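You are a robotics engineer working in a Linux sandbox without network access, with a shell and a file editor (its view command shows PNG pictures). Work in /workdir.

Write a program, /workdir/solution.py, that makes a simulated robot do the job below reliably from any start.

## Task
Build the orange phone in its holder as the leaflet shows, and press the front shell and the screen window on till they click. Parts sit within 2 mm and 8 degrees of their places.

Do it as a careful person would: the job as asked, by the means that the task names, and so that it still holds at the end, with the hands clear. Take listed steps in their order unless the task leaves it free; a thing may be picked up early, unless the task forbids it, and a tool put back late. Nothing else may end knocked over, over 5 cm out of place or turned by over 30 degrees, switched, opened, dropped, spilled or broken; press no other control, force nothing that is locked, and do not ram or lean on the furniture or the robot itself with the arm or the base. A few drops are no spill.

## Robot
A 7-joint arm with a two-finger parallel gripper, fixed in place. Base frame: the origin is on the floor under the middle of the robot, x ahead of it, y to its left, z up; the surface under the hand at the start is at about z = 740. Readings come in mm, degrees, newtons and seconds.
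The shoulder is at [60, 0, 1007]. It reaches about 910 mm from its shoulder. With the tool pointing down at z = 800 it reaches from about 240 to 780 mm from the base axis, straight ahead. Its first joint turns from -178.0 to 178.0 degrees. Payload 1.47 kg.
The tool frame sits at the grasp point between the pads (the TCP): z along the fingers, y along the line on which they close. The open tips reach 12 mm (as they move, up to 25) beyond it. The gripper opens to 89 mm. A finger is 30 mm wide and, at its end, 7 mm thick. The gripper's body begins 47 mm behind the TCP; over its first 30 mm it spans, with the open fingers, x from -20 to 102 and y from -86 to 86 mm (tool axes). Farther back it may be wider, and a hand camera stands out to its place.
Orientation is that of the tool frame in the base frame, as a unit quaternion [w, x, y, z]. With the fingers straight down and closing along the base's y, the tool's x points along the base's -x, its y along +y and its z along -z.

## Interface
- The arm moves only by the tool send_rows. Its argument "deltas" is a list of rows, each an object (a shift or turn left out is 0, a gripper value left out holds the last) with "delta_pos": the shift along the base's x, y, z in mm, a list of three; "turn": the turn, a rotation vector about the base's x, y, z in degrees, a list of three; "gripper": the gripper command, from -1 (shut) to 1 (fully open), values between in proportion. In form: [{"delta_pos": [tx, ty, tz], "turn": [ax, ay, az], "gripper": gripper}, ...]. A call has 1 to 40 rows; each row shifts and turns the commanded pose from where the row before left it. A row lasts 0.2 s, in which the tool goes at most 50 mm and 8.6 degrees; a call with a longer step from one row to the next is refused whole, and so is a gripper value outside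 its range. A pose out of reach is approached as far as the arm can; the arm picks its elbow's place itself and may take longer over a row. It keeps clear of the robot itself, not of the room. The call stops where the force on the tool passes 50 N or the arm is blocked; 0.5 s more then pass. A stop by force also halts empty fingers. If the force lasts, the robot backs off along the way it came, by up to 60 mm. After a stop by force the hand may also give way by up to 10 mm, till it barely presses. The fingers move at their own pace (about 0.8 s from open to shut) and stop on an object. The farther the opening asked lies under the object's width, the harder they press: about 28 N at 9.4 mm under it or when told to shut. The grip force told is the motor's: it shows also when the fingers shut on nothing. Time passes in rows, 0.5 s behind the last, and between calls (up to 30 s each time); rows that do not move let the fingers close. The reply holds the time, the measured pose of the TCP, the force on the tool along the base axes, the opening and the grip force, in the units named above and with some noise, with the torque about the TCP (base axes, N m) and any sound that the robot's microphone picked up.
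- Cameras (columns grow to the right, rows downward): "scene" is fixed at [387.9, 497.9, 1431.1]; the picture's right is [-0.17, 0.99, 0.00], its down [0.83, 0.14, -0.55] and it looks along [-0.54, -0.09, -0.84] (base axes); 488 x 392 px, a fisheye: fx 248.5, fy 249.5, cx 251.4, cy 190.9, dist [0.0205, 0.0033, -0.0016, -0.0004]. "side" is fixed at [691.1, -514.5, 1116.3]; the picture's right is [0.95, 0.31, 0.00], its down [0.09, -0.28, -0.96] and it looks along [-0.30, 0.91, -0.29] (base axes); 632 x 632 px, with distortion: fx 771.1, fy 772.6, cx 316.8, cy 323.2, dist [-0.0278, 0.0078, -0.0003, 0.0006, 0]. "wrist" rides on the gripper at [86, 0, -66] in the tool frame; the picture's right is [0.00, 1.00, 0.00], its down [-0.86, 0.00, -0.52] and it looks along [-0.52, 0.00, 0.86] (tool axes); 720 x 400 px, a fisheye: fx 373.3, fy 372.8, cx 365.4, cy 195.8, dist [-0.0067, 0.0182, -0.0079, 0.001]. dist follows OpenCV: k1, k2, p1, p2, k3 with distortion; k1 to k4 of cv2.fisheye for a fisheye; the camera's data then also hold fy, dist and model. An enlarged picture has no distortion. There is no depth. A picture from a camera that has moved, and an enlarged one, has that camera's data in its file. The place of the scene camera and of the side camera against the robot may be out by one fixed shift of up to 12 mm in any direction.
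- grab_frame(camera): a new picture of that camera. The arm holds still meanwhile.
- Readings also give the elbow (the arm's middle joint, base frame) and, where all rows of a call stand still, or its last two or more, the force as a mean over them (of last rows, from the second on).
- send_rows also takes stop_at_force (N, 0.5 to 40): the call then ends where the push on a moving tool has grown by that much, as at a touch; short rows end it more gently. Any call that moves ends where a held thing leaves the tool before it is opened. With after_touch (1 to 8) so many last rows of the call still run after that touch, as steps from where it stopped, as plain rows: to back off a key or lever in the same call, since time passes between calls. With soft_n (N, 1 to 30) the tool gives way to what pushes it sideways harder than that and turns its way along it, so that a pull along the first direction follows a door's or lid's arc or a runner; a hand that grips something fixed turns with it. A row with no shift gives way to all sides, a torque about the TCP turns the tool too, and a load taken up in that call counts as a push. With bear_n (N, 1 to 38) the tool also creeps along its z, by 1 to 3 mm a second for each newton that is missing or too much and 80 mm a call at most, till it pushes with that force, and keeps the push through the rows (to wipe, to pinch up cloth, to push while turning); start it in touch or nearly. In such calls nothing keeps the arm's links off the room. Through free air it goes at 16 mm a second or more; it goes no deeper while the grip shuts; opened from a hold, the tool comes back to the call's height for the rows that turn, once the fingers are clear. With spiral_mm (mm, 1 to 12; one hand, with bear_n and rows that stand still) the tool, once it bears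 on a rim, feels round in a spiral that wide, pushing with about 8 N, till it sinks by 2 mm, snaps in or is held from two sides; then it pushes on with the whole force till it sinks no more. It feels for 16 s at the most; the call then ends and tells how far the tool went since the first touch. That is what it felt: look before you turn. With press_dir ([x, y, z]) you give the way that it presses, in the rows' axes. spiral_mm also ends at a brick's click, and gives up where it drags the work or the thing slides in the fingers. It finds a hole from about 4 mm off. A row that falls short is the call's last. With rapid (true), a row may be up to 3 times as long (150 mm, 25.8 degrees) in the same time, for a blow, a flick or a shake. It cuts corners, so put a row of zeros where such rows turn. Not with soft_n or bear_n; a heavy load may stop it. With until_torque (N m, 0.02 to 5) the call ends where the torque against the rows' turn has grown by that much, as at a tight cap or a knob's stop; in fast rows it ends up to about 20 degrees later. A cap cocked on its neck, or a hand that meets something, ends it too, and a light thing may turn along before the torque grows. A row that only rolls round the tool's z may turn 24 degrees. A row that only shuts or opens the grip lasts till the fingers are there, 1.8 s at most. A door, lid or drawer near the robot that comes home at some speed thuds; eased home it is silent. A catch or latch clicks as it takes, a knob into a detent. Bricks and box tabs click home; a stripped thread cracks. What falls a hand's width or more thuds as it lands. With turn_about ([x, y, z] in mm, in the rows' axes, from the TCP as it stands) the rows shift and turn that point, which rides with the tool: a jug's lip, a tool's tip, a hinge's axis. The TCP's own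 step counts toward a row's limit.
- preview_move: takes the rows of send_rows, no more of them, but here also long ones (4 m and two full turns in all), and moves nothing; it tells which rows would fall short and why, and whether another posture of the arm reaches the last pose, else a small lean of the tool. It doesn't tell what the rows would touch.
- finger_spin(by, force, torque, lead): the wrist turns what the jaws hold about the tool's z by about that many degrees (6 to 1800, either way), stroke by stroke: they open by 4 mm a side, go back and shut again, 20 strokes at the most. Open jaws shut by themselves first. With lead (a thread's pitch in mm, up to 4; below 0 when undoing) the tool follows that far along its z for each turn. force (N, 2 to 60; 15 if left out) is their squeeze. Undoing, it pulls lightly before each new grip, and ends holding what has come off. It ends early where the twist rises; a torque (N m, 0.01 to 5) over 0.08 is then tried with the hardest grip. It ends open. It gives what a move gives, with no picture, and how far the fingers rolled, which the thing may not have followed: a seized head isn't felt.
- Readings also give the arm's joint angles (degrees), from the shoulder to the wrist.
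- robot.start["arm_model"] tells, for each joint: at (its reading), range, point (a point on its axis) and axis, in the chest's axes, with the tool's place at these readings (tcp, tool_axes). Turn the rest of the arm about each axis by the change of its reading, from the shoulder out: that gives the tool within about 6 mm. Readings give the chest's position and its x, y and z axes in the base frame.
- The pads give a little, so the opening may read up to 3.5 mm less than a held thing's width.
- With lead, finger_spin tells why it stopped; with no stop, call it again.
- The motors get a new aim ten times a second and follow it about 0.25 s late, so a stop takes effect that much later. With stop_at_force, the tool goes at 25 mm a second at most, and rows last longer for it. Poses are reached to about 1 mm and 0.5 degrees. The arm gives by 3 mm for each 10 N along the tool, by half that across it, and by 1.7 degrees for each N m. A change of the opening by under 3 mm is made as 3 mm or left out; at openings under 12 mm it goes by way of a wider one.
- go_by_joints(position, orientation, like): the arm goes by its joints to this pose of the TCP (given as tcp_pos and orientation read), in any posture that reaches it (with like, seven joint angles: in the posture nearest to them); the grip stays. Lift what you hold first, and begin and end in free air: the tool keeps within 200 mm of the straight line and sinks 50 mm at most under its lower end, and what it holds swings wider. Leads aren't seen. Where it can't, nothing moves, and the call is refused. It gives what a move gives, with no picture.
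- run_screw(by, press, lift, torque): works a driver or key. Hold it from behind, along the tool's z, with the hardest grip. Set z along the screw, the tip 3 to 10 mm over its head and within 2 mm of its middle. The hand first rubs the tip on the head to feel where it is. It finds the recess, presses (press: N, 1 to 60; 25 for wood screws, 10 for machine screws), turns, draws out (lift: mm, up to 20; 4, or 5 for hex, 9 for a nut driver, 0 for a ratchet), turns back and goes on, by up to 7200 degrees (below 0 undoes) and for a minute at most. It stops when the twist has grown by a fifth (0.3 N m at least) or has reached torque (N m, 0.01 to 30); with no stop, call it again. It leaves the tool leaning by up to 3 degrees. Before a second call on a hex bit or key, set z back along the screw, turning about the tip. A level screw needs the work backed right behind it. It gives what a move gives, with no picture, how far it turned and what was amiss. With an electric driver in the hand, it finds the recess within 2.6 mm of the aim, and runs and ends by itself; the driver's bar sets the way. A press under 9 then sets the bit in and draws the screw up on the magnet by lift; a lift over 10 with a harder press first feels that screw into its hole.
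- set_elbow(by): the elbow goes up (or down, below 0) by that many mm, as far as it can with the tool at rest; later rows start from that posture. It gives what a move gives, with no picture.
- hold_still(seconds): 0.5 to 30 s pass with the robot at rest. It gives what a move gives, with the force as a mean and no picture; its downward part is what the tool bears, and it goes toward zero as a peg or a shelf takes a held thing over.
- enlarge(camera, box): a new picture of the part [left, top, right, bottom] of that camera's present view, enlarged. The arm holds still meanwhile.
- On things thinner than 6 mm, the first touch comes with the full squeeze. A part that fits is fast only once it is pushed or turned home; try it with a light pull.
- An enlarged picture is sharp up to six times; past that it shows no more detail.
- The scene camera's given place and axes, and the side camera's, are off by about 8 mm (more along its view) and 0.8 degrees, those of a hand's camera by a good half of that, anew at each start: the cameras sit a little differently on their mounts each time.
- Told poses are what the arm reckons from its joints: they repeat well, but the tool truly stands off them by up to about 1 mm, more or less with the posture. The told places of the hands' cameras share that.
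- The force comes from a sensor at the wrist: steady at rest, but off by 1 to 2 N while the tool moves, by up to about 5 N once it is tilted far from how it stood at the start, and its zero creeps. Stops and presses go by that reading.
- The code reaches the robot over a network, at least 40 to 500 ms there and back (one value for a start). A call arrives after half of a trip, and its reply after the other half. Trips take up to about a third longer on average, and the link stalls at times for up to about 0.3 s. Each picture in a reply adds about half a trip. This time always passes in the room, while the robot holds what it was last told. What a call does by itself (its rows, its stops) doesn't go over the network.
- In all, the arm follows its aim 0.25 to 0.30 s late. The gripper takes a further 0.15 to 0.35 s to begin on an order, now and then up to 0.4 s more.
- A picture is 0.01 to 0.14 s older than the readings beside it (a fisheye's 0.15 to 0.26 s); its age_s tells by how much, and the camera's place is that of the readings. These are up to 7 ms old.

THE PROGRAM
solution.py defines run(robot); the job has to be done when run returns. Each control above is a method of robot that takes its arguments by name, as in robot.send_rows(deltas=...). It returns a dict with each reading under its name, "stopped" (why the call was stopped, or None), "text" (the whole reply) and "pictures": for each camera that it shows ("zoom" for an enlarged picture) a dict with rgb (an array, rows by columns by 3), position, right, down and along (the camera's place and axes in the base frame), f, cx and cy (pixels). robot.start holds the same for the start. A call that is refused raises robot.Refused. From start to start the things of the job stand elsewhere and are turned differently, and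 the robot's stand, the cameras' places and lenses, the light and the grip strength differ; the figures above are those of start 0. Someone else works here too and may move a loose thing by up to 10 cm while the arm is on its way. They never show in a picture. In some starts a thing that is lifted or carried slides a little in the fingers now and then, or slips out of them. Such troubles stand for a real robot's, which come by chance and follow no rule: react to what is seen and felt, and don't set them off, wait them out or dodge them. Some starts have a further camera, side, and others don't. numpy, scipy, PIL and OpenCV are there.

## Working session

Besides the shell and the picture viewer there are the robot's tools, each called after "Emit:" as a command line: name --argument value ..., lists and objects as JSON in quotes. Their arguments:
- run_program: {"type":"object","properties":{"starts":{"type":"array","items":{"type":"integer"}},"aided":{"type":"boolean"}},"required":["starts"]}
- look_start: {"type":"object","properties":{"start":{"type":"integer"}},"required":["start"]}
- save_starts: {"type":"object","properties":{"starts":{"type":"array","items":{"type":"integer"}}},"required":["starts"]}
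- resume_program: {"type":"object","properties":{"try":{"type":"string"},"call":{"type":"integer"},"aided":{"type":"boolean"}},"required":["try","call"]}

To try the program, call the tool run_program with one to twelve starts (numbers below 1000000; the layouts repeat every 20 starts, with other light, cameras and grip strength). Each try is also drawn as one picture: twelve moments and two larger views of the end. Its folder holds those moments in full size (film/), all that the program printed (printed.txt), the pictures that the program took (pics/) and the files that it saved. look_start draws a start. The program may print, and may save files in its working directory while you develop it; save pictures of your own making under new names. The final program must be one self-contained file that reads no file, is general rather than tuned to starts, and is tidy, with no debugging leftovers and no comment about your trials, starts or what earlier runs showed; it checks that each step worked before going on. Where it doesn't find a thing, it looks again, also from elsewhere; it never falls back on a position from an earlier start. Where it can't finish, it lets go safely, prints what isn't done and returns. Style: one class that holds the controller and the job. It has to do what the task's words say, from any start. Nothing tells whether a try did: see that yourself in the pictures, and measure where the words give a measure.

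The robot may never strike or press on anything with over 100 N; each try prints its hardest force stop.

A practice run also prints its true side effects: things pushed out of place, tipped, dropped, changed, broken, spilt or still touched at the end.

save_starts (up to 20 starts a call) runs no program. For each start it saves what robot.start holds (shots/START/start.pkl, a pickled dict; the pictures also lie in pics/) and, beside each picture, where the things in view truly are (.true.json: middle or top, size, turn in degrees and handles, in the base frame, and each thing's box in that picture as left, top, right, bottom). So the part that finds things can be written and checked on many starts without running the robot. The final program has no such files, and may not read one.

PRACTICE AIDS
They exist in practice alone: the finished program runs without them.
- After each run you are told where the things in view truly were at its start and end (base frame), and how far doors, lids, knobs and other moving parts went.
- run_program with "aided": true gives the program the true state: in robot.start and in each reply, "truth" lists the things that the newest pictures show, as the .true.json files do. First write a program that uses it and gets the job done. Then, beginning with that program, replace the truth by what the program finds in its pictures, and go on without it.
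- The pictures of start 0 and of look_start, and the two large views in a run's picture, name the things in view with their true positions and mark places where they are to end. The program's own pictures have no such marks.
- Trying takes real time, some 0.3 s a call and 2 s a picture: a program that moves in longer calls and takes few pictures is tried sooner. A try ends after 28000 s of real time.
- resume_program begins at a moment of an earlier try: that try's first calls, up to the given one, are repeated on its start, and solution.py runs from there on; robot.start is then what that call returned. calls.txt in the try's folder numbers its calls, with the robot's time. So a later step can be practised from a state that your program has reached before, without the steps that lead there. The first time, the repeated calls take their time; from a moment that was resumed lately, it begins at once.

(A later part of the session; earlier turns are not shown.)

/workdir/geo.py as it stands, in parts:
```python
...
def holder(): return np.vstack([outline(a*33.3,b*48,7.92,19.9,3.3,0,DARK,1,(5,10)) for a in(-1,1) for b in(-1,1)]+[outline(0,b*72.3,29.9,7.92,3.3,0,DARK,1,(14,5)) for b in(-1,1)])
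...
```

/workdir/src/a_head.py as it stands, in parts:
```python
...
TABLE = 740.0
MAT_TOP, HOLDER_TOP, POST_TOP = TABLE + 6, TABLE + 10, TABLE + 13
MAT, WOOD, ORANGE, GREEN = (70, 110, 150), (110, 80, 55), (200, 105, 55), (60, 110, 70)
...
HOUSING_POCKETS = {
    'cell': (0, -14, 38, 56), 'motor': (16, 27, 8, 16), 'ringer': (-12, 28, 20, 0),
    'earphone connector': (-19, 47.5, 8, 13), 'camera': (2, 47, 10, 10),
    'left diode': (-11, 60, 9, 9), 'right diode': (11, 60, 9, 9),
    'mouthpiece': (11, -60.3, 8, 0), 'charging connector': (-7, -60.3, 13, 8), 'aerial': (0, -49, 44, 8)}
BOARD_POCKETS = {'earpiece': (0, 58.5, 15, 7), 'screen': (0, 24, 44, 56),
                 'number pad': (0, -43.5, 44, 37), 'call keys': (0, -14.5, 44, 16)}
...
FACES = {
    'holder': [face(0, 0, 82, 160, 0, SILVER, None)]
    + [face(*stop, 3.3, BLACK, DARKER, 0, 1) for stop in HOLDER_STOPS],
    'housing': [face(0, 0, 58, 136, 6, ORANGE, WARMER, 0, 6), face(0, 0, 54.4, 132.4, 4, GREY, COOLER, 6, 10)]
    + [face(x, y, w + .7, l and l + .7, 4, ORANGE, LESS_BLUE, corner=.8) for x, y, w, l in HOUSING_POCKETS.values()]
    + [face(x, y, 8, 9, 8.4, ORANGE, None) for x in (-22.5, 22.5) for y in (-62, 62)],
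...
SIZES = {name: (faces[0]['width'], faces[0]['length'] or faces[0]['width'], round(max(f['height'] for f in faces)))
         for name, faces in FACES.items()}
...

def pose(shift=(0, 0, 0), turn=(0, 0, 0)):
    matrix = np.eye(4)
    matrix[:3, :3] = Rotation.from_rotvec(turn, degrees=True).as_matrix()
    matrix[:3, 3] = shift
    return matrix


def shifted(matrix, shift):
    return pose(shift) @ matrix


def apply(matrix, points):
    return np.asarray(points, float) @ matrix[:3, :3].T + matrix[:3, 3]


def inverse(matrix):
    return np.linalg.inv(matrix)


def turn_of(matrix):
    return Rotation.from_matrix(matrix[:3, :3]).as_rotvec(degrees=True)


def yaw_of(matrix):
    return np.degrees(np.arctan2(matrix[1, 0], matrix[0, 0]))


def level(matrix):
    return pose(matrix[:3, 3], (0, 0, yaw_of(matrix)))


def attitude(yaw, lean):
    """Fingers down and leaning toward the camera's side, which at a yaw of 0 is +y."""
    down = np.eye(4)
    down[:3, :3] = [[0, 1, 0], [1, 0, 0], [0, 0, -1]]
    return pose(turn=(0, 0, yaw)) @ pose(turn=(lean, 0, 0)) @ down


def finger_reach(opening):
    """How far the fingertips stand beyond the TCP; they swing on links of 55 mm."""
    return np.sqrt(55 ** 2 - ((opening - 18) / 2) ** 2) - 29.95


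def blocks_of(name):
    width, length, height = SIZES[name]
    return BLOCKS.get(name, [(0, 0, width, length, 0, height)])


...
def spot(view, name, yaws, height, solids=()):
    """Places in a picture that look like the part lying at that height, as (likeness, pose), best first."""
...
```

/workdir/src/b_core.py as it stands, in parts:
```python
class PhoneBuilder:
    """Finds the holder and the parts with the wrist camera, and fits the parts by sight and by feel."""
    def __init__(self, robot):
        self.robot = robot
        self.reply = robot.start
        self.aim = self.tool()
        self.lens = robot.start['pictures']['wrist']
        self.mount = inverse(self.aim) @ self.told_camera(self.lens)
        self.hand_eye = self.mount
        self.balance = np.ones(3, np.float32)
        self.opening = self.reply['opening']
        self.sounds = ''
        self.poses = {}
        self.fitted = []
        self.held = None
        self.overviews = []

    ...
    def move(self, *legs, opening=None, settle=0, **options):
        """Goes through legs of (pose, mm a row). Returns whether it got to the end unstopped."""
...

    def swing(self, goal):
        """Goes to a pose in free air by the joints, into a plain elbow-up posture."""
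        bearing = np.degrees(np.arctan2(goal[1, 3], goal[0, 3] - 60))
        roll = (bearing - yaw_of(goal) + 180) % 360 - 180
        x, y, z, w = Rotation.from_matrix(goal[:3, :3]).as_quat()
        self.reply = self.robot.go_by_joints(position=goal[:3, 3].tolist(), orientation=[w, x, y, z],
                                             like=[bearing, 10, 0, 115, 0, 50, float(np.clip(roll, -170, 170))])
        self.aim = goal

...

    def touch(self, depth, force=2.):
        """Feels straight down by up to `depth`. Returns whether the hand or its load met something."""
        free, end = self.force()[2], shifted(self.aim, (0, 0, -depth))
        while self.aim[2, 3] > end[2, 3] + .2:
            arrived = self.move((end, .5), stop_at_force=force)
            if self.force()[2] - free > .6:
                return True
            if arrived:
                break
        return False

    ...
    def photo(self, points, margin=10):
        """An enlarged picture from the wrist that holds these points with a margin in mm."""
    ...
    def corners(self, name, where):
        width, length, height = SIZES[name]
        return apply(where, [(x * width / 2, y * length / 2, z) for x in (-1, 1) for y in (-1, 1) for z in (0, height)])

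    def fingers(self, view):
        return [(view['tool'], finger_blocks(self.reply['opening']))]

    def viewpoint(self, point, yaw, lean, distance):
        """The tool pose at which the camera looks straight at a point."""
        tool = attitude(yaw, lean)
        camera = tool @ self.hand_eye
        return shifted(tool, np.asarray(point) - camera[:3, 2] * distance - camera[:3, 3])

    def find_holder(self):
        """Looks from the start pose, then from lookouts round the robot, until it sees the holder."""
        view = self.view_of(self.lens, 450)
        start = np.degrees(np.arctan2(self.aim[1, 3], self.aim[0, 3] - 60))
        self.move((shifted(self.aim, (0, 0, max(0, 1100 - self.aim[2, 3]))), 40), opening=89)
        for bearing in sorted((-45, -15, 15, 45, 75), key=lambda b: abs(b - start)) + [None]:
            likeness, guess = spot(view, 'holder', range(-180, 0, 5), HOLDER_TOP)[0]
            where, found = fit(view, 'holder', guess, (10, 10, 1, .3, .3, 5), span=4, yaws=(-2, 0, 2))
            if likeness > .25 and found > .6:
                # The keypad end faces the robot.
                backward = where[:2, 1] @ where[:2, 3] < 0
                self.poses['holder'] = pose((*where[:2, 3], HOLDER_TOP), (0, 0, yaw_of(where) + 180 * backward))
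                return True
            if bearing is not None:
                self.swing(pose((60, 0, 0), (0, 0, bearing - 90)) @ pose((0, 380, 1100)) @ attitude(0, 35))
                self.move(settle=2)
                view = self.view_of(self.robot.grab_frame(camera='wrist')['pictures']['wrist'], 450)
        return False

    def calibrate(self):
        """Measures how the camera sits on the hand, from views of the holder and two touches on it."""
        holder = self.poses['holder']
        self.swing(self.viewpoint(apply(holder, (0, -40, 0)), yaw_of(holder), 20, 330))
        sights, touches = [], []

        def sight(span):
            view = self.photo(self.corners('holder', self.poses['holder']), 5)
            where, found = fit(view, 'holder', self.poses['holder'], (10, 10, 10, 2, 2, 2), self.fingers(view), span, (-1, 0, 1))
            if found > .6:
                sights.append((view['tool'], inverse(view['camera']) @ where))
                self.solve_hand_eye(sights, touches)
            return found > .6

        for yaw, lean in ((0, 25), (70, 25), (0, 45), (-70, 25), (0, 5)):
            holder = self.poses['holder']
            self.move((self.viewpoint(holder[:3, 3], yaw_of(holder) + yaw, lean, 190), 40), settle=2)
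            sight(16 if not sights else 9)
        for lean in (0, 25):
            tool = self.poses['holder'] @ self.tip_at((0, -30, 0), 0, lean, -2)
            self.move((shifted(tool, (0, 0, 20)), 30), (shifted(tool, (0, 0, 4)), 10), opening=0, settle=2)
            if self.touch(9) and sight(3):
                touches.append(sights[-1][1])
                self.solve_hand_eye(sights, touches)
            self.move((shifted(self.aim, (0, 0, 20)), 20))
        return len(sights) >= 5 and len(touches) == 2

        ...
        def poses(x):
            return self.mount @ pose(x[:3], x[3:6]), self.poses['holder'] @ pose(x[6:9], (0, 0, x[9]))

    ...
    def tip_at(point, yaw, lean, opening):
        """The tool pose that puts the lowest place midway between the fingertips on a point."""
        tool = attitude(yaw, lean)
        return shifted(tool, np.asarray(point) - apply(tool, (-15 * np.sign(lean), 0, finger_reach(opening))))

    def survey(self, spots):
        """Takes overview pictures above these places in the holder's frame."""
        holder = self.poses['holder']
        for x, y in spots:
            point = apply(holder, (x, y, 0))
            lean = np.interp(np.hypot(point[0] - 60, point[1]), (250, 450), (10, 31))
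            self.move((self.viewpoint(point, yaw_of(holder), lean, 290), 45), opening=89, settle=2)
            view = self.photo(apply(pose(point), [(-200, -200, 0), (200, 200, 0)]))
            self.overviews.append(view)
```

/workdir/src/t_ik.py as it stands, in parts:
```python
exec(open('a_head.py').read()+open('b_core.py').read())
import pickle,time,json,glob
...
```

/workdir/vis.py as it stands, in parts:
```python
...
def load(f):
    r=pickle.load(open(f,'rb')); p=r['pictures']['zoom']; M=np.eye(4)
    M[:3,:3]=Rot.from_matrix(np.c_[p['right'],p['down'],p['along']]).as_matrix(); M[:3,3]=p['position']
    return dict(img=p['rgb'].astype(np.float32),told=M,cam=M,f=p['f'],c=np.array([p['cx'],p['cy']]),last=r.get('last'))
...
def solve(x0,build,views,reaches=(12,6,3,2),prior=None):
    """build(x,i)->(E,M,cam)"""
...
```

```bash
cd /workdir/src && python - <<'E'
s=open('a_head.py').read()
s=s.replace('''

def pose(shift=''','''
# The leaflet's steps: what each part goes on, where it sits there, and the height of the edge it has to pass.
STEPS = {
    'housing': ('holder', (0, 0, 0), 3.3),
    **{name: ('housing', (*HOUSING_POCKETS[name][:2], 2), 4) for name in HOUSING_POCKETS},
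    'board': ('housing', (0, 0, 8.4), 13),
    **{name: ('board', (*BOARD_POCKETS[name][:2], 1.5), 3) for name in BOARD_POCKETS},
    'shell': ('housing', (0, 0, 6), 13),
    'window': ('shell', (0, 24, 9.9), 11.05),
}

# How to hold a part: the hand's yaw against it, the leans in order of choice, and the height of the
# fingertips on it. A leaning hand holds by the fingers' lower corners, which keeps them off the neighbours.
ACROSS, ALONG = (0, (25, 30, 35, 20)), (-90, (25, 30, 20))
GRIPS = {
    'housing': (0, (10, 18, 25), 1.5), 'cell': (0, (20, 25, 30, 35), 3.5), 'motor': (*ACROSS, 3.7),
    'ringer': (*ACROSS, 3.2), 'earphone connector': (0, (30, 35, 25), 3.7), 'camera': (*ACROSS, 3.5),
    'left diode': (*ALONG, 3.5), 'right diode': (*ALONG, 3.5), 'mouthpiece': (*ALONG, 3.5),
    'charging connector': (*ALONG, 3.5), 'aerial': (*ACROSS, 3.7),
    'board': (0, (10, 15, 20, 25, 30), -1.5), 'earpiece': (*ACROSS, 1.9), 'screen': (0, (0, 5, 10), 1.9),
    'number pad': (0, (0, 5, 10), 1.9), 'call keys': (0, (0, 5, 10), 1.9),
    'shell': (0, (10, 18, 25), 3), 'window': (0, (0,), -.2),
}
CARRY_HEIGHT = TABLE + 33


def pose(shift=''',1)
open('a_head.py','w').write(s)
s=open('b_core.py').read()
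a=s.index("    def swing(self"); b=s.index("    def touch(self")
s=s[:a]+'''    def kinematics(self, joints):
        """The tool's pose at these joint angles, the joints' axes and the Jacobian."""
        model, chest = self.robot.start['arm_model'], self.robot.start['chest position']
        link, axes, points = pose(chest), [], []
        for axis, point, turn in zip(np.array(model['axis']), np.array(model['point']), joints - model['at']):
            axes.append(link[:3, :3] @ axis)
            points.append(apply(link, point))
            link = link @ pose(point, axis * turn)
            link[:3, 3] -= link[:3, :3] @ point
        tool = link @ np.r_[np.c_[np.transpose(model['tool_axes']), model['tcp']], [[0, 0, 0, 1]]]
        return tool, np.array(axes), np.r_[np.cross(axes, tool[:3, 3] - points).T / 300, np.transpose(axes)]

    def posture(self, goal, swivel=40):
        """Joint angles for a pose, or None. The elbow is swung to the left, away from the arm's singular postures."""
        bearing = np.degrees(np.arctan2(goal[1, 3], goal[0, 3] - 60))
        joints = np.array([bearing + 50, 45, -55, 115, 50, 50, (bearing - yaw_of(goal) + 270) % 360 - 220])
        limits = np.array(self.robot.start['arm_model']['range'])
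        for _ in range(40):
            tool, axes, jacobian = self.kinematics(joints)
            miss = np.r_[(goal[:3, 3] - tool[:3, 3]) / 300, np.radians(turn_of(goal @ inverse(tool))),
                         -.3 * (np.sin(np.radians(swivel)) + axes[3, 2])]
            if np.linalg.norm(miss) < 2e-3:
                free = (joints > limits[:, 0] + 5).all() and (joints < limits[:, 1] - 5).all()
                return joints if free and np.linalg.svd(jacobian, compute_uv=False)[-1] > .12 else None
            slope = np.r_[jacobian, [np.r_[.3 * np.cross(axes[:3], axes[3])[:, 2], np.zeros(4)]]]
            step = np.degrees(np.linalg.solve(slope.T @ slope + 1e-3 * np.eye(7), slope.T @ miss))
            joints = joints + step / max(1, abs(step).max() / 15)
        return None

    def swing(self, goal):
        """Goes to a pose in free air by the joints, into the planned posture."""
        x, y, z, w = Rotation.from_matrix(goal[:3, :3]).as_quat()
        for swivel in (40, 25, 10):
            joints = self.posture(goal, swivel)
            if joints is None:
                continue
            try:
                self.reply = self.robot.go_by_joints(position=goal[:3, 3].tolist(), orientation=[w, x, y, z],
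                                                     like=joints.tolist())
            except self.robot.Refused:
                continue
            self.aim = self.tool() if self.reply['stopped'] else goal
            return not self.reply['stopped']
        return False

    def travel(self, goal, opening=None):
        """Takes the empty hand over the work to a pose, and sets the elbow right if it has wandered."""
        def raised(tool, height):
            return shifted(tool, (0, 0, max(0, height - tool[2, 3])))

        planned = self.posture(self.aim)
        if planned is not None and abs(planned - self.reply['joint angles']).max() > 18:
            self.move((raised(self.aim, TABLE + 115), 35))
            self.swing(self.aim)
        if self.aim[2, 3] < TABLE + 55 and opening is not None:
            self.move((raised(self.aim, TABLE + 62), 25))
        return self.move((raised(self.aim, TABLE + 62), 25), (raised(goal, TABLE + 62), 40), (goal, 20),
                         opening=opening, settle=2)

'''+s[b:]
s=s.replace("self.swing(pose((60, 0, 0), (0, 0, bearing - 90)) @ pose((0, 380, 1100)) @ attitude(0, 35))","self.swing(pose((60, 0, 0), (0, 0, bearing - 90)) @ pose((0, 420, 1100)) @ attitude(0, 30))")
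s=s.replace("""            self.move((self.viewpoint(holder[:3, 3], yaw_of(holder) + yaw, lean, 190), 40), settle=2)
            sight(16 if not sights else 9)""","""            tool = self.viewpoint(holder[:3, 3], yaw_of(holder) + yaw, lean, 190)
            if self.posture(tool) is not None and self.travel(tool):
                sight(9 if sights else 16)""")
s=s.replace("((0, 25), (70, 25), (0, 45), (-70, 25), (0, 5))","((0, 25), (60, 25), (0, 45), (-60, 20), (0, 5))")
s=s.replace("""            self.move((shifted(tool, (0, 0, 20)), 30), (shifted(tool, (0, 0, 4)), 10), opening=0, settle=2)
            if self.touch(9) and sight(3):""","""            self.travel(shifted(tool, (0, 0, 4)), opening=0)
            if self.touch(9) and sight(3):""")
s=s.replace("""            self.move((shifted(self.aim, (0, 0, 20)), 20))
        return len(sights)""","""        return len(sights)""")
s=s.replace("self.move((self.viewpoint(point, yaw_of(holder), lean, 290), 45), opening=89, settle=2)","self.travel(self.viewpoint(point, yaw_of(holder), lean, 290), opening=89)")
s=s.replace("""            self.overviews.append(view)
""","""            colours = view['image'][::4, ::4].reshape(-1, 3)
            mat = colours[colours[:, 2] > 1.5 * colours[:, 0] + 10]
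            if len(mat) > 1000:
                view['balance'] = self.balance = (MAT / np.median(mat, axis=0)).astype(np.float32)
            self.overviews.append(view)
""")
open('b_core.py','w').write(s)
E
cat > c_job.py <<'E'

    def locate(self, name):
        """Where a loose part lies, by the overview pictures."""
        yaw = yaw_of(self.poses['holder'])
        height = MAT_TOP if name in ('housing', 'shell') else POST_TOP
        turns = range(-45, 46, 5) if name in ('housing', 'shell') else (-5, 0, 5)
        found = [item for view in self.overviews for item in spot(view, name, [yaw + t for t in turns], height)]
        found = [item for item in found if all(np.linalg.norm(item[1][:2, 3] - place) > 10 for place in self.emptied)]
        return max(found, key=lambda item: item[0])[1]

    def seat(self, name):
        base, place, _ = STEPS[name]
        return self.poses[base] @ pose(place)

    def assembly(self, without=None):
        return [(self.poses[name], blocks_of(name)) for name in ['holder'] + self.fitted if name != without]

    def grip(self, name, where):
        """The tool's pose against the part, and the part's width between the fingers."""
        yaw, leans, low = GRIPS[name]
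        width, top = SIZES[name][yaw != 0], FACES[name][0]['height']
        for lean in leans:
            # The middle of the patch that the pads press on should lie at the middle of the part.
            back = min(15, (top - low) / np.tan(np.radians(lean)) / 2.6) if lean else 0
            back = back if FACES[name][0]['length'] else 1.2
            grip = self.tip_at(apply(pose(turn=(0, 0, yaw)), (0, -back, low)), yaw, lean, width - 1)
            if all(self.posture(place @ grip) is not None for place in (where, self.seat(name))):
                return grip, width
        return None, width

    def lower(self, goal, tolerance=.3):
        """Comes down slowly to a pose, again if the arm lands too high or too low."""
        aim = goal
        for _ in range(4):
            self.move((shifted(aim, (0, 0, 2)), 4), (aim, .5), settle=1)
            miss = self.tool()[2, 3] - goal[2, 3]
            if abs(miss) < tolerance:
                break
            aim = shifted(aim, (0, 0, -.6 * miss))

    def pick(self, name):
        where = self.locate(name)
        grip, width = self.grip(name, where)
        small = min(SIZES[name][:2]) < 30
        self.travel(shifted(where @ grip, (0, 0, 22)), opening=max(width + 8, 30))
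        view = self.photo(self.corners(name, where))
        slack = (5, 5, .01, .01, .01, 8) if small else (5, 5, 3, 1, 1, 5)
        where, found = fit(view, name, where, slack, self.fingers(view), 5, (-4, -2, 0, 2, 4))
        where = level(where)
        if not FACES[name][0]['length']:
            where = pose(where[:3, 3], (0, 0, yaw_of(self.poses['holder'])))
        if small:
            height = SIZES[name][2]
            lean = np.degrees(np.arcsin(grip[2, 0]))
            self.move((where @ self.tip_at((0, 0, height + 2.5), GRIPS[name][0], lean, -2), 8), opening=0, settle=3)
            self.touch(6)
            top = apply(self.tool(), [(x, 0, finger_reach(-2)) for x in (-15, 15)])[:, 2].min()
            where[2, 3] = top - height
            where, found = fit(view, name, where, (5, 5, .01, .01, .01, 8 * bool(FACES[name][0]['length']) + .01),
                               self.fingers(view), 1.5)
            self.move((shifted(where @ grip, (0, 0, 7)), 4))
        self.move(opening=max(width + 7, 15))
        self.lower(where @ grip)
        self.move(opening=max(0, width - 10))
        self.held = inverse(self.tool()) @ where
        self.emptied.append(where[:2, 3])
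        self.move((shifted(self.aim, (0, 0, 3)), 1.5), (shifted(self.aim, (0, 0, CARRY_HEIGHT - where[2, 3])), 8), settle=2)
        view = self.photo(self.corners(name, self.tool() @ self.held))
        return self.see_held(name, view, 2.5)

    def see_held(self, name, view, span):
        small = min(SIZES[name][:2]) < 30
        round_part = not FACES[name][0]['length']
        slack = (3, 3, .01, .01, .01, .01 if round_part else 1) if small else (3, 3, .3, 1, 1, 1)
        where, found = fit(view, name, view['tool'] @ self.held, slack, self.fingers(view), span)
        self.held = inverse(view['tool']) @ where
        return found

    def see_base(self, name, view):
        base = STEPS[name][0]
        solids = self.fingers(view) + self.assembly(without=base)
        if self.held is not None:
            solids.append((view['tool'] @ self.held, blocks_of(name)))
        where, found = fit(view, base, self.poses[base], (2, 2, 1, .05, .05, 1), solids, 1.5)
        self.poses[base] = where
        return found

    def insert(self, name):
        base, place, entry = STEPS[name]
        depth = entry - place[2]

        def above(height):
            return shifted(self.seat(name), (0, 0, height)) @ inverse(self.held)

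        def look():
            view = self.photo(self.corners(name, self.tool() @ self.held), 22)
            self.see_held(name, view, 1.5)
            self.see_base(name, view)

        self.move((above(max(depth + 4, CARRY_HEIGHT - self.seat(name)[2, 3])), 25), (above(depth + 4), 6), settle=2)
        look()
        bias = np.zeros(3)
        for attempt in range(10):
            self.move((shifted(above(depth + 3), bias), 3), (shifted(above(depth + 1.2), bias), .5), settle=1)
            self.touch(depth + 3)
            miss = (self.tool() @ self.held)[:3, 3] - self.seat(name)[:3, 3]
            if miss[2] < max(depth - .8, 0) if depth < 4 else miss[2] < 2.2:
                return True
            look()
            miss = (self.tool() @ self.held)[:3, 3] - self.seat(name)[:3, 3]
            if name == 'window' and abs(miss[:2]).max() < .25:
                return True
            bias[:2] -= .5 * miss[:2]
            self.move((shifted(self.aim, (0, 0, 2.5)), 2.5))
        return False

    def release(self, name):
        width = SIZES[name][GRIPS[name][0] != 0]
        self.move(opening=max(width + 4, 13))
        self.held = None
        self.move((shifted(self.aim, (0, 0, 4)), 2), (shifted(self.aim, (0, 0, 24)), 10), settle=2)
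        view = self.photo(self.corners(name, self.seat(name)), 22)
        self.poses[name] = self.seat(name)
        self.fitted.append(name)
        self.see_base(name, view)
        small = min(SIZES[name][:2]) < 30
        slack = (3, 3, .01, .01, .01, 5 * bool(FACES[name][0]['length']) + .01) if small else (3, 3, 2, 2, 2, 2)
        self.poses[name], found = fit(view, name, self.seat(name), slack, self.fingers(view) + [
            (where, blocks) for where, blocks in self.assembly(without=name)], 2)
        return found

    def press(self, name):
        opening, y, height = (45, 0, 11.05) if name == 'shell' else (26, 0, 1)
        self.travel(self.poses[name] @ self.tip_at((0, y, height + 4), 0, 0, opening), opening=opening)
        self.sounds = ''
        self.touch(8)
        for force in (10, 10, 10, 10):
            self.move((shifted(self.aim, (0, 0, -10)), .7), stop_at_force=force)
            if 'click' in self.sounds:
                break
        self.move((shifted(self.tool(), (0, 0, 25)), 10))

    def build(self):
        self.find_holder()
        self.calibrate()
        self.survey([(-165, -100), (-165, 20), (165, 20), (165, -100)])
        self.finish()

    def finish(self):
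        for name in STEPS:
            if name not in self.fitted:
                self.pick(name)
                self.insert(name)
                self.release(name)
                if name in ('shell', 'window'):
                    self.press(name)
E
sed -i 's/        self.overviews = \[\]/        self.overviews = []\n        self.emptied = []/' b_core.py
cat > z_dev.py <<'E'


import pickle,os,sys,time
np.set_printoptions(precision=2,suppress=True,linewidth=200)
_fit=fit; _n=[0]; _B=[None]
def rel(M):
    b=_B[0]; H=b.poses.get('holder'); D=M if H is None else inverse(H)@M
    return '%s %s'%(D[:3,3],turn_of(D))
def fit(view,name,guess,slack,solids=(),span=0.,yaws=(0,)):
    M,f=_fit(view,name,guess,slack,solids,span,yaws); _n[0]+=1; D=inverse(guess)@M
    print('   fit#%d %s f=%.2f d=%s %s at %s'%(_n[0],name,f,D[:3,3],turn_of(D),rel(M)))
    if 'id' not in view:
        view['id']=_n[0]; np.save('img%04d.npy'%_n[0],view['image'].astype(np.uint8))
    pickle.dump(dict(view={k:v for k,v in view.items() if k!='image'},name=name,guess=guess,slack=slack,solids=solids,span=span,yaws=yaws,M=M,f=f),open('fit%04d.pkl'%_n[0],'wb'))
    return M,f
class Spy:
    def __init__(s,r): s.r=r; s.Refused=r.Refused; s.start=r.start; s.n=0
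    def __getattr__(s,k):
        def f(**kw):
            try: r=getattr(s.r,k)(**kw)
            except s.r.Refused as e: print('   REFUSED',k,e); raise
            s.n+=1
            if 'tcp_pos' in r:
                known={'stopped','text','clock','tcp_pos','orientation','contact_force','torque','opening','grip_force','joint angles','elbow','pictures','chest position','chest axes','truth'}
                ex={a:b for a,b in r.items() if a not in known and not a.startswith('mean')}
                print('      %d %s t=%.1f p=%s F=%s o=%s j=%s %s %s'%(s.n,k[:4],r['clock'],r['tcp_pos'],r['contact_force'],r['opening'],np.round(r['joint angles']).astype(int).tolist() if k!='send_rows' or len(kw['deltas'])>8 and 'stop_at_force' not in kw else '',r['stopped'] or '',ex or ''))
            if r.get('truth') and _B[0].fitted and k=='enlarge' and os.environ.get('TR'): print(r['truth'])
            return r
        return f
def wrap(b,k):
    o=getattr(b,k)
    def f(*a,**kw):
        if k in('pick','press','insert','release'): print('%s %s'%(k.upper(),a[0]))
        if k=='pick': save(b,a[0])
        r=o(*a,**kw)
        if k=='touch':
            extra=''
            if b.held is not None and b.cur in STEPS:
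                D=inverse(b.seat(b.cur))@b.tool()@b.held; extra='part-seat %s %s'%(D[:3,3],turn_of(D))
            print('   touch',r,extra)
        elif k=='release': D=inverse(b.seat(a[0]))@b.poses[a[0]]; print('=> %s off %s %s f=%.2f t=%.0f'%(a[0],D[:3,3],turn_of(D),r,b.reply['clock']))
        elif k=='grip': b.cur=a[0]; print('   lean',None if r[0] is None else round(np.degrees(np.arcsin(r[0][2,0]))))
        elif k in('calibrate',): X=inverse(b.mount)@b.hand_eye; print('CAL',r,X[:3,3],turn_of(X),b.poses['holder'][:3,3])
        elif k in('insert','find_holder'): print('  ',k,r)
        return r
    setattr(b,k,f)
def save(b,name):
    d={k:v for k,v in b.__dict__.items() if k!='robot' and not callable(v) and k not in('overviews','reply')}
    if not os.path.exists('overviews.pkl'): pickle.dump(([{**v,'image':v['image'].astype(np.uint8)} for v in b.overviews],b.robot.start['arm_model']),open('overviews.pkl','wb'))
    pickle.dump(d,open('state_%d.pkl'%b.robot.n,'wb')); print('   state',b.robot.n)
def run(robot):
    spy=Spy(robot)
    if RESUME:
        d=pickle.load(open('/workdir/runs/%s/state_%d.pkl'%RESUME,'rb')); ov,am=pickle.load(open('/workdir/runs/%s/overviews.pkl'%RESUME[0],'rb'))
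        spy.start={**robot.start,'arm_model':am,'pictures':{'wrist':d['lens']},'chest position':[0,0,1007]}; spy.n=RESUME[1]
    b=_B[0]=PhoneBuilder(spy); b.cur=None
    if RESUME: b.__dict__.update(d); b.overviews=[{**v,'image':v['image'].astype(np.float32)} for v in ov]
    for k in('pick','press','insert','release','touch','grip','calibrate','find_holder'): wrap(b,k)
    b.finish() if RESUME else b.build()
E
cat > mk.sh <<'E'
#!/bin/bash
cd /workdir/src; { cat a_head.py b_core.py c_job.py z_dev.py; echo "RESUME=${1:-None}"; echo "$2"; } > ../solution.py; python -m py_compile ../solution.py
E
chmod +x mk.sh; ./mk.sh
cat > t_spot.py <<'E'
exec(open('a_head.py').read()+open('b_core.py').read()+open('c_job.py').read())
import pickle,time,types
np.set_printoptions(precision=1,suppress=True,linewidth=200)
s=pickle.load(open('../shots/3/start.pkl','rb')); b=PhoneBuilder(types.SimpleNamespace(start=s))
b.overviews,b.poses,_=pickle.load(open('../runs/011_start3/survey.pkl','rb'))
for v in b.overviews:
    v['image']=v['image'].astype(np.float32); c=v['image'][::4,::4].reshape(-1,3); m=c[c[:,2]>1.5*c[:,0]+10]; v['balance']=(MAT/np.median(m,0)).astype(np.float32)
for n in STEPS:
    t=time.time(); yaw=yaw_of(b.poses['holder']); h=MAT_TOP if n in('housing','shell') else POST_TOP
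    c=sorted([i for v in b.overviews for i in spot(v,n,[yaw],h)],key=lambda i:-i[0]); o=[i for i in c if np.linalg.norm(i[1][:2,3]-c[0][1][:2,3])>10][0]
    b.poses[n]=b.seat(n); g,w=b.grip(n,c[0][1])
    print('%-20s %.2f'%(n,c[0][0]),c[0][1][:3,3],'next %.2f'%o[0],o[1][:2,3],round(time.time()-t,1),None if g is None else round(np.degrees(np.arcsin(g[2,0]))))
cv2.imwrite('../v/a.png',np.hstack([cv2.resize(v['image'][:,:,::-1],None,fx=.55,fy=.55,interpolation=cv2.INTER_AREA) for v in b.overviews]))
E
python t_spot.py
```

```text
housing              0.51 [519.4 483.7 746. ] next -0.12 [843.6 115.1] 0.3 10
cell                 0.41 [510.5 337.3 753. ] next 0.38 [896.9 309.2] 0.2 20
motor                0.53 [676.4 200.4 753. ] next 0.36 [811.7 181.5] 0.6 25
ringer               0.52 [813.2 253.3 753. ] next 0.16 [388.8 515.5] 0.6 25
earphone connector   0.56 [755.7 110.8 753. ] next 0.14 [717.6 157.8] 0.5 30
camera               0.67 [717.6 157.8 753. ] next 0.45 [604.1 131.1] 0.5 25
left diode           0.66 [680.8 123.2 753. ] next 0.63 [640.4 166.8] 0.5 25
right diode          0.66 [680.8 123.2 753. ] next 0.63 [640.4 166.8] 0.5 25
mouthpiece           0.51 [604.1 131.1 753. ] next 0.23 [717.1 157.3] 0.5 25
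charging connector   0.54 [721.   78.1 753. ] next 0.22 [639.4 167.7] 0.5 25
aerial               0.56 [733.3 222.2 753. ] next 0.34 [606.7  92.5] 0.2 25
board                0.51 [831.5 182.5 753. ] next -0.03 [541.2 154.9] 0.3 25
earpiece             0.55 [645.1  88.  753. ] next 0.38 [802.1 240.9] 0.5 25
screen               0.46 [430.3 393.8 753. ] next 0.29 [716.4 371.8] 0.2 0
number pad           0.16 [562.4 -27.3 753. ] next 0.12 [376.8 338.3] 0.2 0
call keys            0.32 [534.3 381.7 753. ] next 0.25 [546.1 369.9] 0.2 0
shell                0.38 [586.7 418.3 746. ] next 0.07 [521.3 313.4] 0.2 10
window               0.57 [496.6 328.3 753. ] next 0.33 [892.9 299.3] 0.2 0[ WARN:0@7.494] global loadsave.cpp:1063 imwrite_ Unsupported depth image for selected encoder is fallbacked to CV_8U.
```

View /workdir/v/a.png

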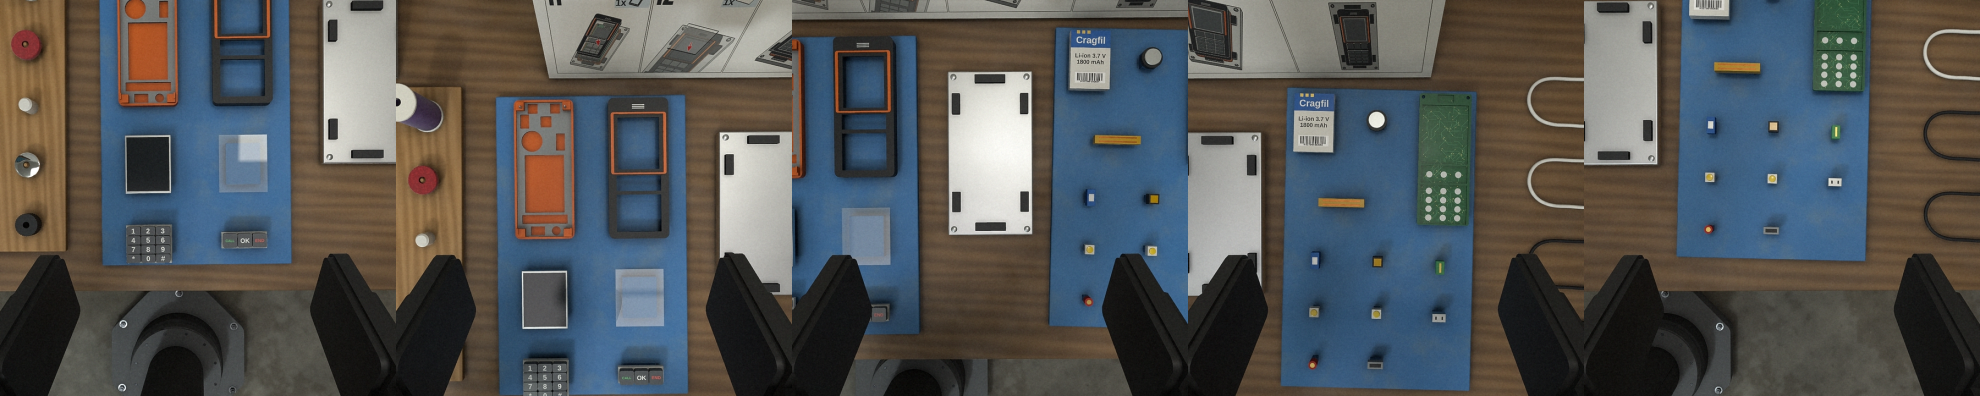

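```bash
cd /workdir/src && cat > z_collect.py <<'E'

import pickle
np.set_printoptions(precision=2,suppress=True,linewidth=170)
def run(robot):
    b=PhoneBuilder(robot); b.find_holder(); r=b.calibrate(); X=inverse(b.mount)@b.hand_eye
    print(r,X[:3,3],turn_of(X),b.poses['holder'][:3,3],b.reply['clock'],b.reply['joint angles'])
    b.survey([(-165,-110),(-165,20),(165,20),(165,-110)])
    print(b.reply['clock'],b.reply['joint angles'])
    for v in b.overviews: v['image']=v['image'].astype(np.uint8)
    pickle.dump((b.overviews,b.poses),open('survey.pkl','wb'))
E
cat a_head.py b_core.py z_collect.py > ../solution.py
```

```text
(no output)
```

Emit:
run_program --starts '[4,8,10,14,2,6]'

```text
start 4: the program ran to its end; ended at 294 s after 228 calls; force stops 0; side effects: none; picture: runs/012_start4/film.png
truly, at the start (base frame, mm): rear housing middle [514.0, 128.0, 752.0], turned -92.0 degrees; phone cell middle [538.0, -200.0, 756.0], turned -85.0 degrees; ringer middle [548.0, -259.0, 756.0], turned -85.0 degrees; vibrator motor middle [407.0, -216.0, 756.0], turned -85.0 degrees; rear camera middle [413.0, -275.0, 756.0], turned -85.0 degrees; torch diode middle [357.0, -220.0, 756.0], turned -85.0 degrees; torch diode middle [363.0, -280.0, 756.0], turned -85.0 degrees; earphone connector middle [414.0, -335.0, 756.0], turned -85.0 degrees; aerial strip middle [465.0, -235.0, 756.0], turned -85.0 degrees; charging connector middle [366.0, -340.0, 756.0], turned -85.0 degrees; mouthpiece capsule middle [308.0, -224.0, 756.0], turned -85.0 degrees; main board middle [518.0, -328.0, 754.0], turned -85.0 degrees; phone screen middle [388.0, 132.0, 755.0], turned -92.0 degrees; earpiece middle [313.0, -284.0, 755.0], turned -85.0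 degrees; call key strip middle [311.0, 43.0, 757.0], turned -92.0 degrees; number pad middle [311.0, 135.0, 757.0], turned -92.0 degrees
truly, at the end (base frame, mm): rear housing middle [514.0, 128.0, 752.0], turned -92.0 degrees; phone cell middle [538.0, -200.0, 756.0], turned -85.0 degrees; ringer middle [548.0, -259.0, 756.0], turned -85.0 degrees; vibrator motor middle [407.0, -216.0, 756.0], turned -85.0 degrees; rear camera middle [413.0, -275.0, 756.0], turned -85.0 degrees; torch diode middle [357.0, -220.0, 756.0], turned -85.0 degrees; torch diode middle [363.0, -280.0, 756.0], turned -85.0 degrees; earphone connector middle [414.0, -335.0, 756.0], turned -85.0 degrees; aerial strip middle [465.0, -235.0, 756.0], turned -85.0 degrees; charging connector middle [366.0, -340.0, 756.0], turned -85.0 degrees; mouthpiece capsule middle [308.0, -224.0, 756.0], turned -85.0 degrees; main board middle [518.0, -328.0, 754.0], turned -85.0 degrees; phone screen middle [388.0, 132.0, 755.0], turned -92.0 degrees; earpiece middle [313.0, -284.0, 755.0], turned -85.0 degrees; call key strip middle [311.0, 43.0, 757.0], turned -92.0 degrees; number pad middle [311.0, 135.0, 757.0], turned -92.0 degrees
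True [-1.82 -0.52 -3.15] [ 0.02 -0.06  0.2 ] [464.07 -89.99 750.55] 273.9 [67.8, 17.6, -71.5, 151.8, 102.4, 16.4, -98.6]
293.6 [53.1, 61.9, -122.0, 147.0, 73.5, 86.4, -101.6]

start 8: the program ran to its end; ended at 367 s after 281 calls; force stops 0; side effects: none; picture: runs/012_start8/film.png
truly, at the start (base frame, mm): rear housing middle [506.0, 114.0, 752.0], turned -89.0 degrees; phone cell middle [556.0, -191.0, 756.0], turned -90.0 degrees; ringer middle [560.0, -251.0, 756.0], turned -90.0 degrees; vibrator motor middle [424.0, -195.0, 756.0], turned -90.0 degrees; rear camera middle [424.0, -255.0, 756.0], turned -90.0 degrees; torch diode middle [374.0, -195.0, 756.0], turned -90.0 degrees; torch diode middle [374.0, -255.0, 756.0], turned -90.0 degrees; earphone connector middle [420.0, -315.0, 756.0], turned -90.0 degrees; aerial strip middle [480.0, -219.0, 756.0], turned -90.0 degrees; charging connector middle [372.0, -315.0, 756.0], turned -90.0 degrees; mouthpiece capsule middle [324.0, -195.0, 756.0], turned -90.0 degrees; main board middle [524.0, -317.0, 754.0], turned -90.0 degrees; phone screen middle [380.0, 112.0, 755.0], turned -89.0 degrees; earpiece middle [324.0, -255.0, 755.0], turned -90.0 degrees; call key strip middle [308.0, 19.0, 757.0], turned -89.0 degrees; number pad middle [303.0, 111.0, 757.0], turned -89.0 degrees
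truly, at the end (base frame, mm): rear housing middle [506.0, 114.0, 752.0], turned -89.0 degrees; phone cell middle [556.0, -191.0, 756.0], turned -90.0 degrees; ringer middle [560.0, -251.0, 756.0], turned -90.0 degrees; vibrator motor middle [424.0, -195.0, 756.0], turned -90.0 degrees; rear camera middle [424.0, -255.0, 756.0], turned -90.0 degrees; torch diode middle [374.0, -195.0, 756.0], turned -90.0 degrees; torch diode middle [374.0, -255.0, 756.0], turned -90.0 degrees; earphone connector middle [420.0, -315.0, 756.0], turned -90.0 degrees; aerial strip middle [480.0, -219.0, 756.0], turned -90.0 degrees; charging connector middle [372.0, -315.0, 756.0], turned -90.0 degrees; mouthpiece capsule middle [324.0, -195.0, 756.0], turned -90.0 degrees; main board middle [524.0, -317.0, 754.0], turned -90.0 degrees; phone screen middle [380.0, 112.0, 755.0], turned -89.0 degrees; earpiece middle [324.0, -255.0, 755.0], turned -90.0 degrees; call key strip middle [308.0, 19.0, 757.0], turned -89.0 degrees; number pad middle [303.0, 111.0, 757.0], turned -89.0 degrees
True [ 2.52 -1.64 -4.57] [-0.6   0.39 -0.11] [464.45 -89.79 749.62] 344.6 [62.5, 13.8, -66.1, 151.6, 103.0, 12.8, -100.4]
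366.8 [66.5, 48.7, -126.7, 149.0, 65.8, 71.2, -96.0]

start 10: the program ran to its end; ended at 73 s after 46 calls; force stops 0; side effects: none; picture: runs/012_start10/film.png
truly, at the start (base frame, mm): rear housing middle [524.0, 483.0, 752.0], turned -47.0 degrees; phone cell middle [782.0, 282.0, 756.0], turned -45.0 degrees; ringer middle [827.0, 243.0, 756.0], turned -45.0 degrees; vibrator motor middle [691.0, 187.0, 756.0], turned -45.0 degrees; rear camera middle [734.0, 144.0, 756.0], turned -45.0 degrees; torch diode middle [656.0, 151.0, 756.0], turned -45.0 degrees; torch diode middle [698.0, 109.0, 756.0], turned -45.0 degrees; earphone connector middle [773.0, 99.0, 756.0], turned -45.0 degrees; aerial strip middle [748.0, 209.0, 756.0], turned -45.0 degrees; charging connector middle [739.0, 65.0, 756.0], turned -45.0 degrees; mouthpiece capsule middle [620.0, 116.0, 756.0], turned -45.0 degrees; main board middle [848.0, 171.0, 754.0], turned -45.0 degrees; phone screen middle [431.0, 397.0, 755.0], turned -47.0 degrees; earpiece middle [663.0, 74.0, 755.0], turned -45.0 degrees; call key strip middle [439.0, 279.0, 757.0], turned -47.0 degrees; number pad middle [375.0, 345.0, 757.0], turned -47.0 degrees
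truly, at the end (base frame, mm): rear housing middle [524.0, 483.0, 752.0], turned -47.0 degrees; phone cell middle [782.0, 282.0, 756.0], turned -45.0 degrees; ringer middle [827.0, 243.0, 756.0], turned -45.0 degrees; vibrator motor middle [691.0, 187.0, 756.0], turned -45.0 degrees; rear camera middle [734.0, 144.0, 756.0], turned -45.0 degrees; torch diode middle [656.0, 151.0, 756.0], turned -45.0 degrees; torch diode middle [698.0, 109.0, 756.0], turned -45.0 degrees; earphone connector middle [773.0, 99.0, 756.0], turned -45.0 degrees; aerial strip middle [748.0, 209.0, 756.0], turned -45.0 degrees; charging connector middle [739.0, 65.0, 756.0], turned -45.0 degrees; mouthpiece capsule middle [620.0, 116.0, 756.0], turned -45.0 degrees; main board middle [848.0, 171.0, 754.0], turned -45.0 degrees; phone screen middle [431.0, 397.0, 755.0], turned -47.0 degrees; earpiece middle [663.0, 74.0, 755.0], turned -45.0 degrees; call key strip middle [439.0, 279.0, 757.0], turned -47.0 degrees; number pad middle [375.0, 345.0, 757.0], turned -47.0 degrees
True [-2.5  -1.    0.96] [-0.22  0.4  -0.3 ] [639.26 299.82 750.12] 53.5 [59.5, 41.8, -36.5, 106.5, 70.9, 29.1, -71.1]
72.6 [63.9, 31.9, -72.5, 111.1, 69.7, 55.9, -86.4]

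start 14: the program ran to its end; ended at 277 s after 176 calls; force stops 0; side effects: none; picture: runs/012_start14/film.png
truly, at the start (base frame, mm): rear housing middle [435.0, 418.0, 752.0], turned -44.0 degrees; phone cell middle [700.0, 215.0, 756.0], turned -50.0 degrees; ringer middle [742.0, 172.0, 756.0], turned -50.0 degrees; vibrator motor middle [601.0, 128.0, 756.0], turned -50.0 degrees; rear camera middle [640.0, 82.0, 756.0], turned -50.0 degrees; torch diode middle [563.0, 96.0, 756.0], turned -50.0 degrees; torch diode middle [601.0, 50.0, 756.0], turned -50.0 degrees; earphone connector middle [675.0, 33.0, 756.0], turned -50.0 degrees; aerial strip middle [660.0, 145.0, 756.0], turned -50.0 degrees; charging connector middle [638.0, 2.0, 756.0], turned -50.0 degrees; mouthpiece capsule middle [524.0, 64.0, 756.0], turned -50.0 degrees; main board middle [756.0, 98.0, 754.0], turned -50.0 degrees; phone screen middle [347.0, 328.0, 755.0], turned -44.0 degrees; earpiece middle [563.0, 18.0, 755.0], turned -50.0 degrees; call key strip middle [362.0, 210.0, 757.0], turned -44.0 degrees; number pad middle [294.0, 272.0, 757.0], turned -44.0 degrees
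truly, at the end (base frame, mm): rear housing middle [435.0, 418.0, 752.0], turned -44.0 degrees; phone cell middle [700.0, 215.0, 756.0], turned -50.0 degrees; ringer middle [742.0, 172.0, 756.0], turned -50.0 degrees; vibrator motor middle [601.0, 128.0, 756.0], turned -50.0 degrees; rear camera middle [640.0, 82.0, 756.0], turned -50.0 degrees; torch diode middle [563.0, 96.0, 756.0], turned -50.0 degrees; torch diode middle [601.0, 50.0, 756.0], turned -50.0 degrees; earphone connector middle [675.0, 33.0, 756.0], turned -50.0 degrees; aerial strip middle [660.0, 145.0, 756.0], turned -50.0 degrees; charging connector middle [638.0, 2.0, 756.0], turned -50.0 degrees; mouthpiece capsule middle [524.0, 64.0, 756.0], turned -50.0 degrees; main board middle [756.0, 98.0, 754.0], turned -50.0 degrees; phone screen middle [347.0, 328.0, 755.0], turned -44.0 degrees; earpiece middle [563.0, 18.0, 755.0], turned -50.0 degrees; call key strip middle [362.0, 210.0, 757.0], turned -44.0 degrees; number pad middle [294.0, 272.0, 757.0], turned -44.0 degrees
True [ 0.8  -3.35 -4.35] [-0.08  0.24  0.14] [568.1  228.6  749.63] 252.3 [59.5, 27.6, -34.9, 126.5, 78.1, 21.6, -86.2]
276.2 [72.8, 3.8, -79.7, 128.5, 46.2, 39.7, -85.1]

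start 2: the program ran to its end; ended at 78 s after 39 calls; force stops 0; side effects: none; picture: runs/012_start2/film.png
truly, at the start (base frame, mm): rear housing middle [361.0, 400.0, 752.0], turned -30.0 degrees; phone cell middle [623.0, 213.0, 756.0], turned -42.0 degrees; ringer middle [670.0, 176.0, 756.0], turned -42.0 degrees; vibrator motor middle [537.0, 113.0, 756.0], turned -42.0 degrees; rear camera middle [581.0, 73.0, 756.0], turned -42.0 degrees; torch diode middle [503.0, 76.0, 756.0], turned -42.0 degrees; torch diode middle [547.0, 36.0, 756.0], turned -42.0 degrees; earphone connector middle [622.0, 29.0, 756.0], turned -42.0 degrees; aerial strip middle [592.0, 138.0, 756.0], turned -42.0 degrees; charging connector middle [590.0, -6.0, 756.0], turned -42.0 degrees; mouthpiece capsule middle [469.0, 39.0, 756.0], turned -42.0 degrees; main board middle [694.0, 105.0, 754.0], turned -42.0 degrees; phone screen middle [296.0, 307.0, 755.0], turned -41.0 degrees; earpiece middle [513.0, -1.0, 755.0], turned -42.0 degrees; call key strip middle [317.0, 190.0, 757.0], turned -41.0 degrees; number pad middle [245.0, 248.0, 757.0], turned -41.0 degrees
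truly, at the end (base frame, mm): rear housing middle [361.0, 400.0, 752.0], turned -30.0 degrees; phone cell middle [623.0, 213.0, 756.0], turned -42.0 degrees; ringer middle [670.0, 176.0, 756.0], turned -42.0 degrees; vibrator motor middle [537.0, 113.0, 756.0], turned -42.0 degrees; rear camera middle [581.0, 73.0, 756.0], turned -42.0 degrees; torch diode middle [503.0, 76.0, 756.0], turned -42.0 degrees; torch diode middle [547.0, 36.0, 756.0], turned -42.0 degrees; earphone connector middle [622.0, 29.0, 756.0], turned -42.0 degrees; aerial strip middle [592.0, 138.0, 756.0], turned -42.0 degrees; charging connector middle [590.0, -6.0, 756.0], turned -42.0 degrees; mouthpiece capsule middle [469.0, 39.0, 756.0], turned -42.0 degrees; main board middle [694.0, 105.0, 754.0], turned -42.0 degrees; phone screen middle [296.0, 307.0, 755.0], turned -41.0 degrees; earpiece middle [513.0, -1.0, 755.0], turned -42.0 degrees; call key strip middle [317.0, 190.0, 757.0], turned -41.0 degrees; number pad middle [245.0, 248.0, 757.0], turned -41.0 degrees
True [-5.93  2.61  1.88] [-0.11  0.04 -0.48] [497.87 229.19 750.07] 52.6 [76.7, 21.4, -45.6, 138.2, 88.1, 18.9, -92.5]
77.4 [94.9, 34.9, -112.1, 136.7, 70.8, 64.8, -100.4]

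start 6: the program ran to its end; ended at 568 s after 425 calls; force stops 0; side effects: none; picture: runs/012_start6/film.png
truly, at the start (base frame, mm): rear housing middle [513.0, 36.0, 752.0], turned -88.0 degrees; phone cell middle [547.0, -281.0, 756.0], turned -91.0 degrees; ringer middle [551.0, -341.0, 756.0], turned -91.0 degrees; vibrator motor middle [415.0, -283.0, 756.0], turned -91.0 degrees; rear camera middle [415.0, -343.0, 756.0], turned -91.0 degrees; torch diode middle [365.0, -283.0, 756.0], turned -91.0 degrees; torch diode middle [365.0, -343.0, 756.0], turned -91.0 degrees; earphone connector middle [410.0, -403.0, 756.0], turned -91.0 degrees; aerial strip middle [471.0, -308.0, 756.0], turned -91.0 degrees; charging connector middle [362.0, -403.0, 756.0], turned -91.0 degrees; mouthpiece capsule middle [315.0, -282.0, 756.0], turned -91.0 degrees; main board middle [514.0, -406.0, 754.0], turned -91.0 degrees; phone screen middle [387.0, 31.0, 755.0], turned -88.0 degrees; earpiece middle [315.0, -342.0, 755.0], turned -91.0 degrees; call key strip middle [317.0, -64.0, 757.0], turned -88.0 degrees; number pad middle [310.0, 28.0, 757.0], turned -88.0 degrees
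truly, at the end (base frame, mm): rear housing middle [513.0, 36.0, 752.0], turned -88.0 degrees; phone cell middle [547.0, -281.0, 756.0], turned -91.0 degrees; ringer middle [551.0, -341.0, 756.0], turned -91.0 degrees; vibrator motor middle [415.0, -283.0, 756.0], turned -91.0 degrees; rear camera middle [415.0, -343.0, 756.0], turned -91.0 degrees; torch diode middle [365.0, -283.0, 756.0], turned -91.0 degrees; torch diode middle [365.0, -343.0, 756.0], turned -91.0 degrees; earphone connector middle [410.0, -403.0, 756.0], turned -91.0 degrees; aerial strip middle [471.0, -308.0, 756.0], turned -91.0 degrees; charging connector middle [362.0, -403.0, 756.0], turned -91.0 degrees; mouthpiece capsule middle [315.0, -282.0, 756.0], turned -91.0 degrees; main board middle [514.0, -406.0, 754.0], turned -91.0 degrees; phone screen middle [387.0, 31.0, 755.0], turned -88.0 degrees; earpiece middle [315.0, -342.0, 755.0], turned -91.0 degrees; call key strip middle [317.0, -64.0, 757.0], turned -88.0 degrees; number pad middle [310.0, 28.0, 757.0], turned -88.0 degrees
True [-2.99  0.17  1.68] [-0.44 -0.37  0.07] [ 464.81 -191.35  751.17] 551.3 [23.8, 13.1, -46.6, 145.9, 87.4, 17.8, -103.4]
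567.9 [45.5, 25.0, -117.3, 136.1, 61.4, 62.8, -106.1]
```

```bash
ls -l --time-style=full-iso /workdir/runs/012*/{solution.py,printed.txt} | cut -c40-
```

```text
03 01:51:20.518226912 +0000 /workdir/runs/012_start10/printed.txt
03 01:49:25.523380528 +0000 /workdir/runs/012_start10/solution.py
03 01:55:12.894216476 +0000 /workdir/runs/012_start14/printed.txt
03 01:49:04.010262410 +0000 /workdir/runs/012_start14/solution.py
03 01:51:17.226227060 +0000 /workdir/runs/012_start2/printed.txt
03 01:49:24.535098581 +0000 /workdir/runs/012_start2/solution.py
03 01:55:30.150215701 +0000 /workdir/runs/012_start4/printed.txt
03 01:49:05.123669868 +0000 /workdir/runs/012_start4/solution.py
03 02:00:32.062202143 +0000 /workdir/runs/012_start6/printed.txt
03 01:49:05.125220179 +0000 /workdir/runs/012_start6/solution.py
03 01:57:09.078211258 +0000 /workdir/runs/012_start8/printed.txt
03 01:49:05.630359485 +0000 /workdir/runs/012_start8/solution.py
```

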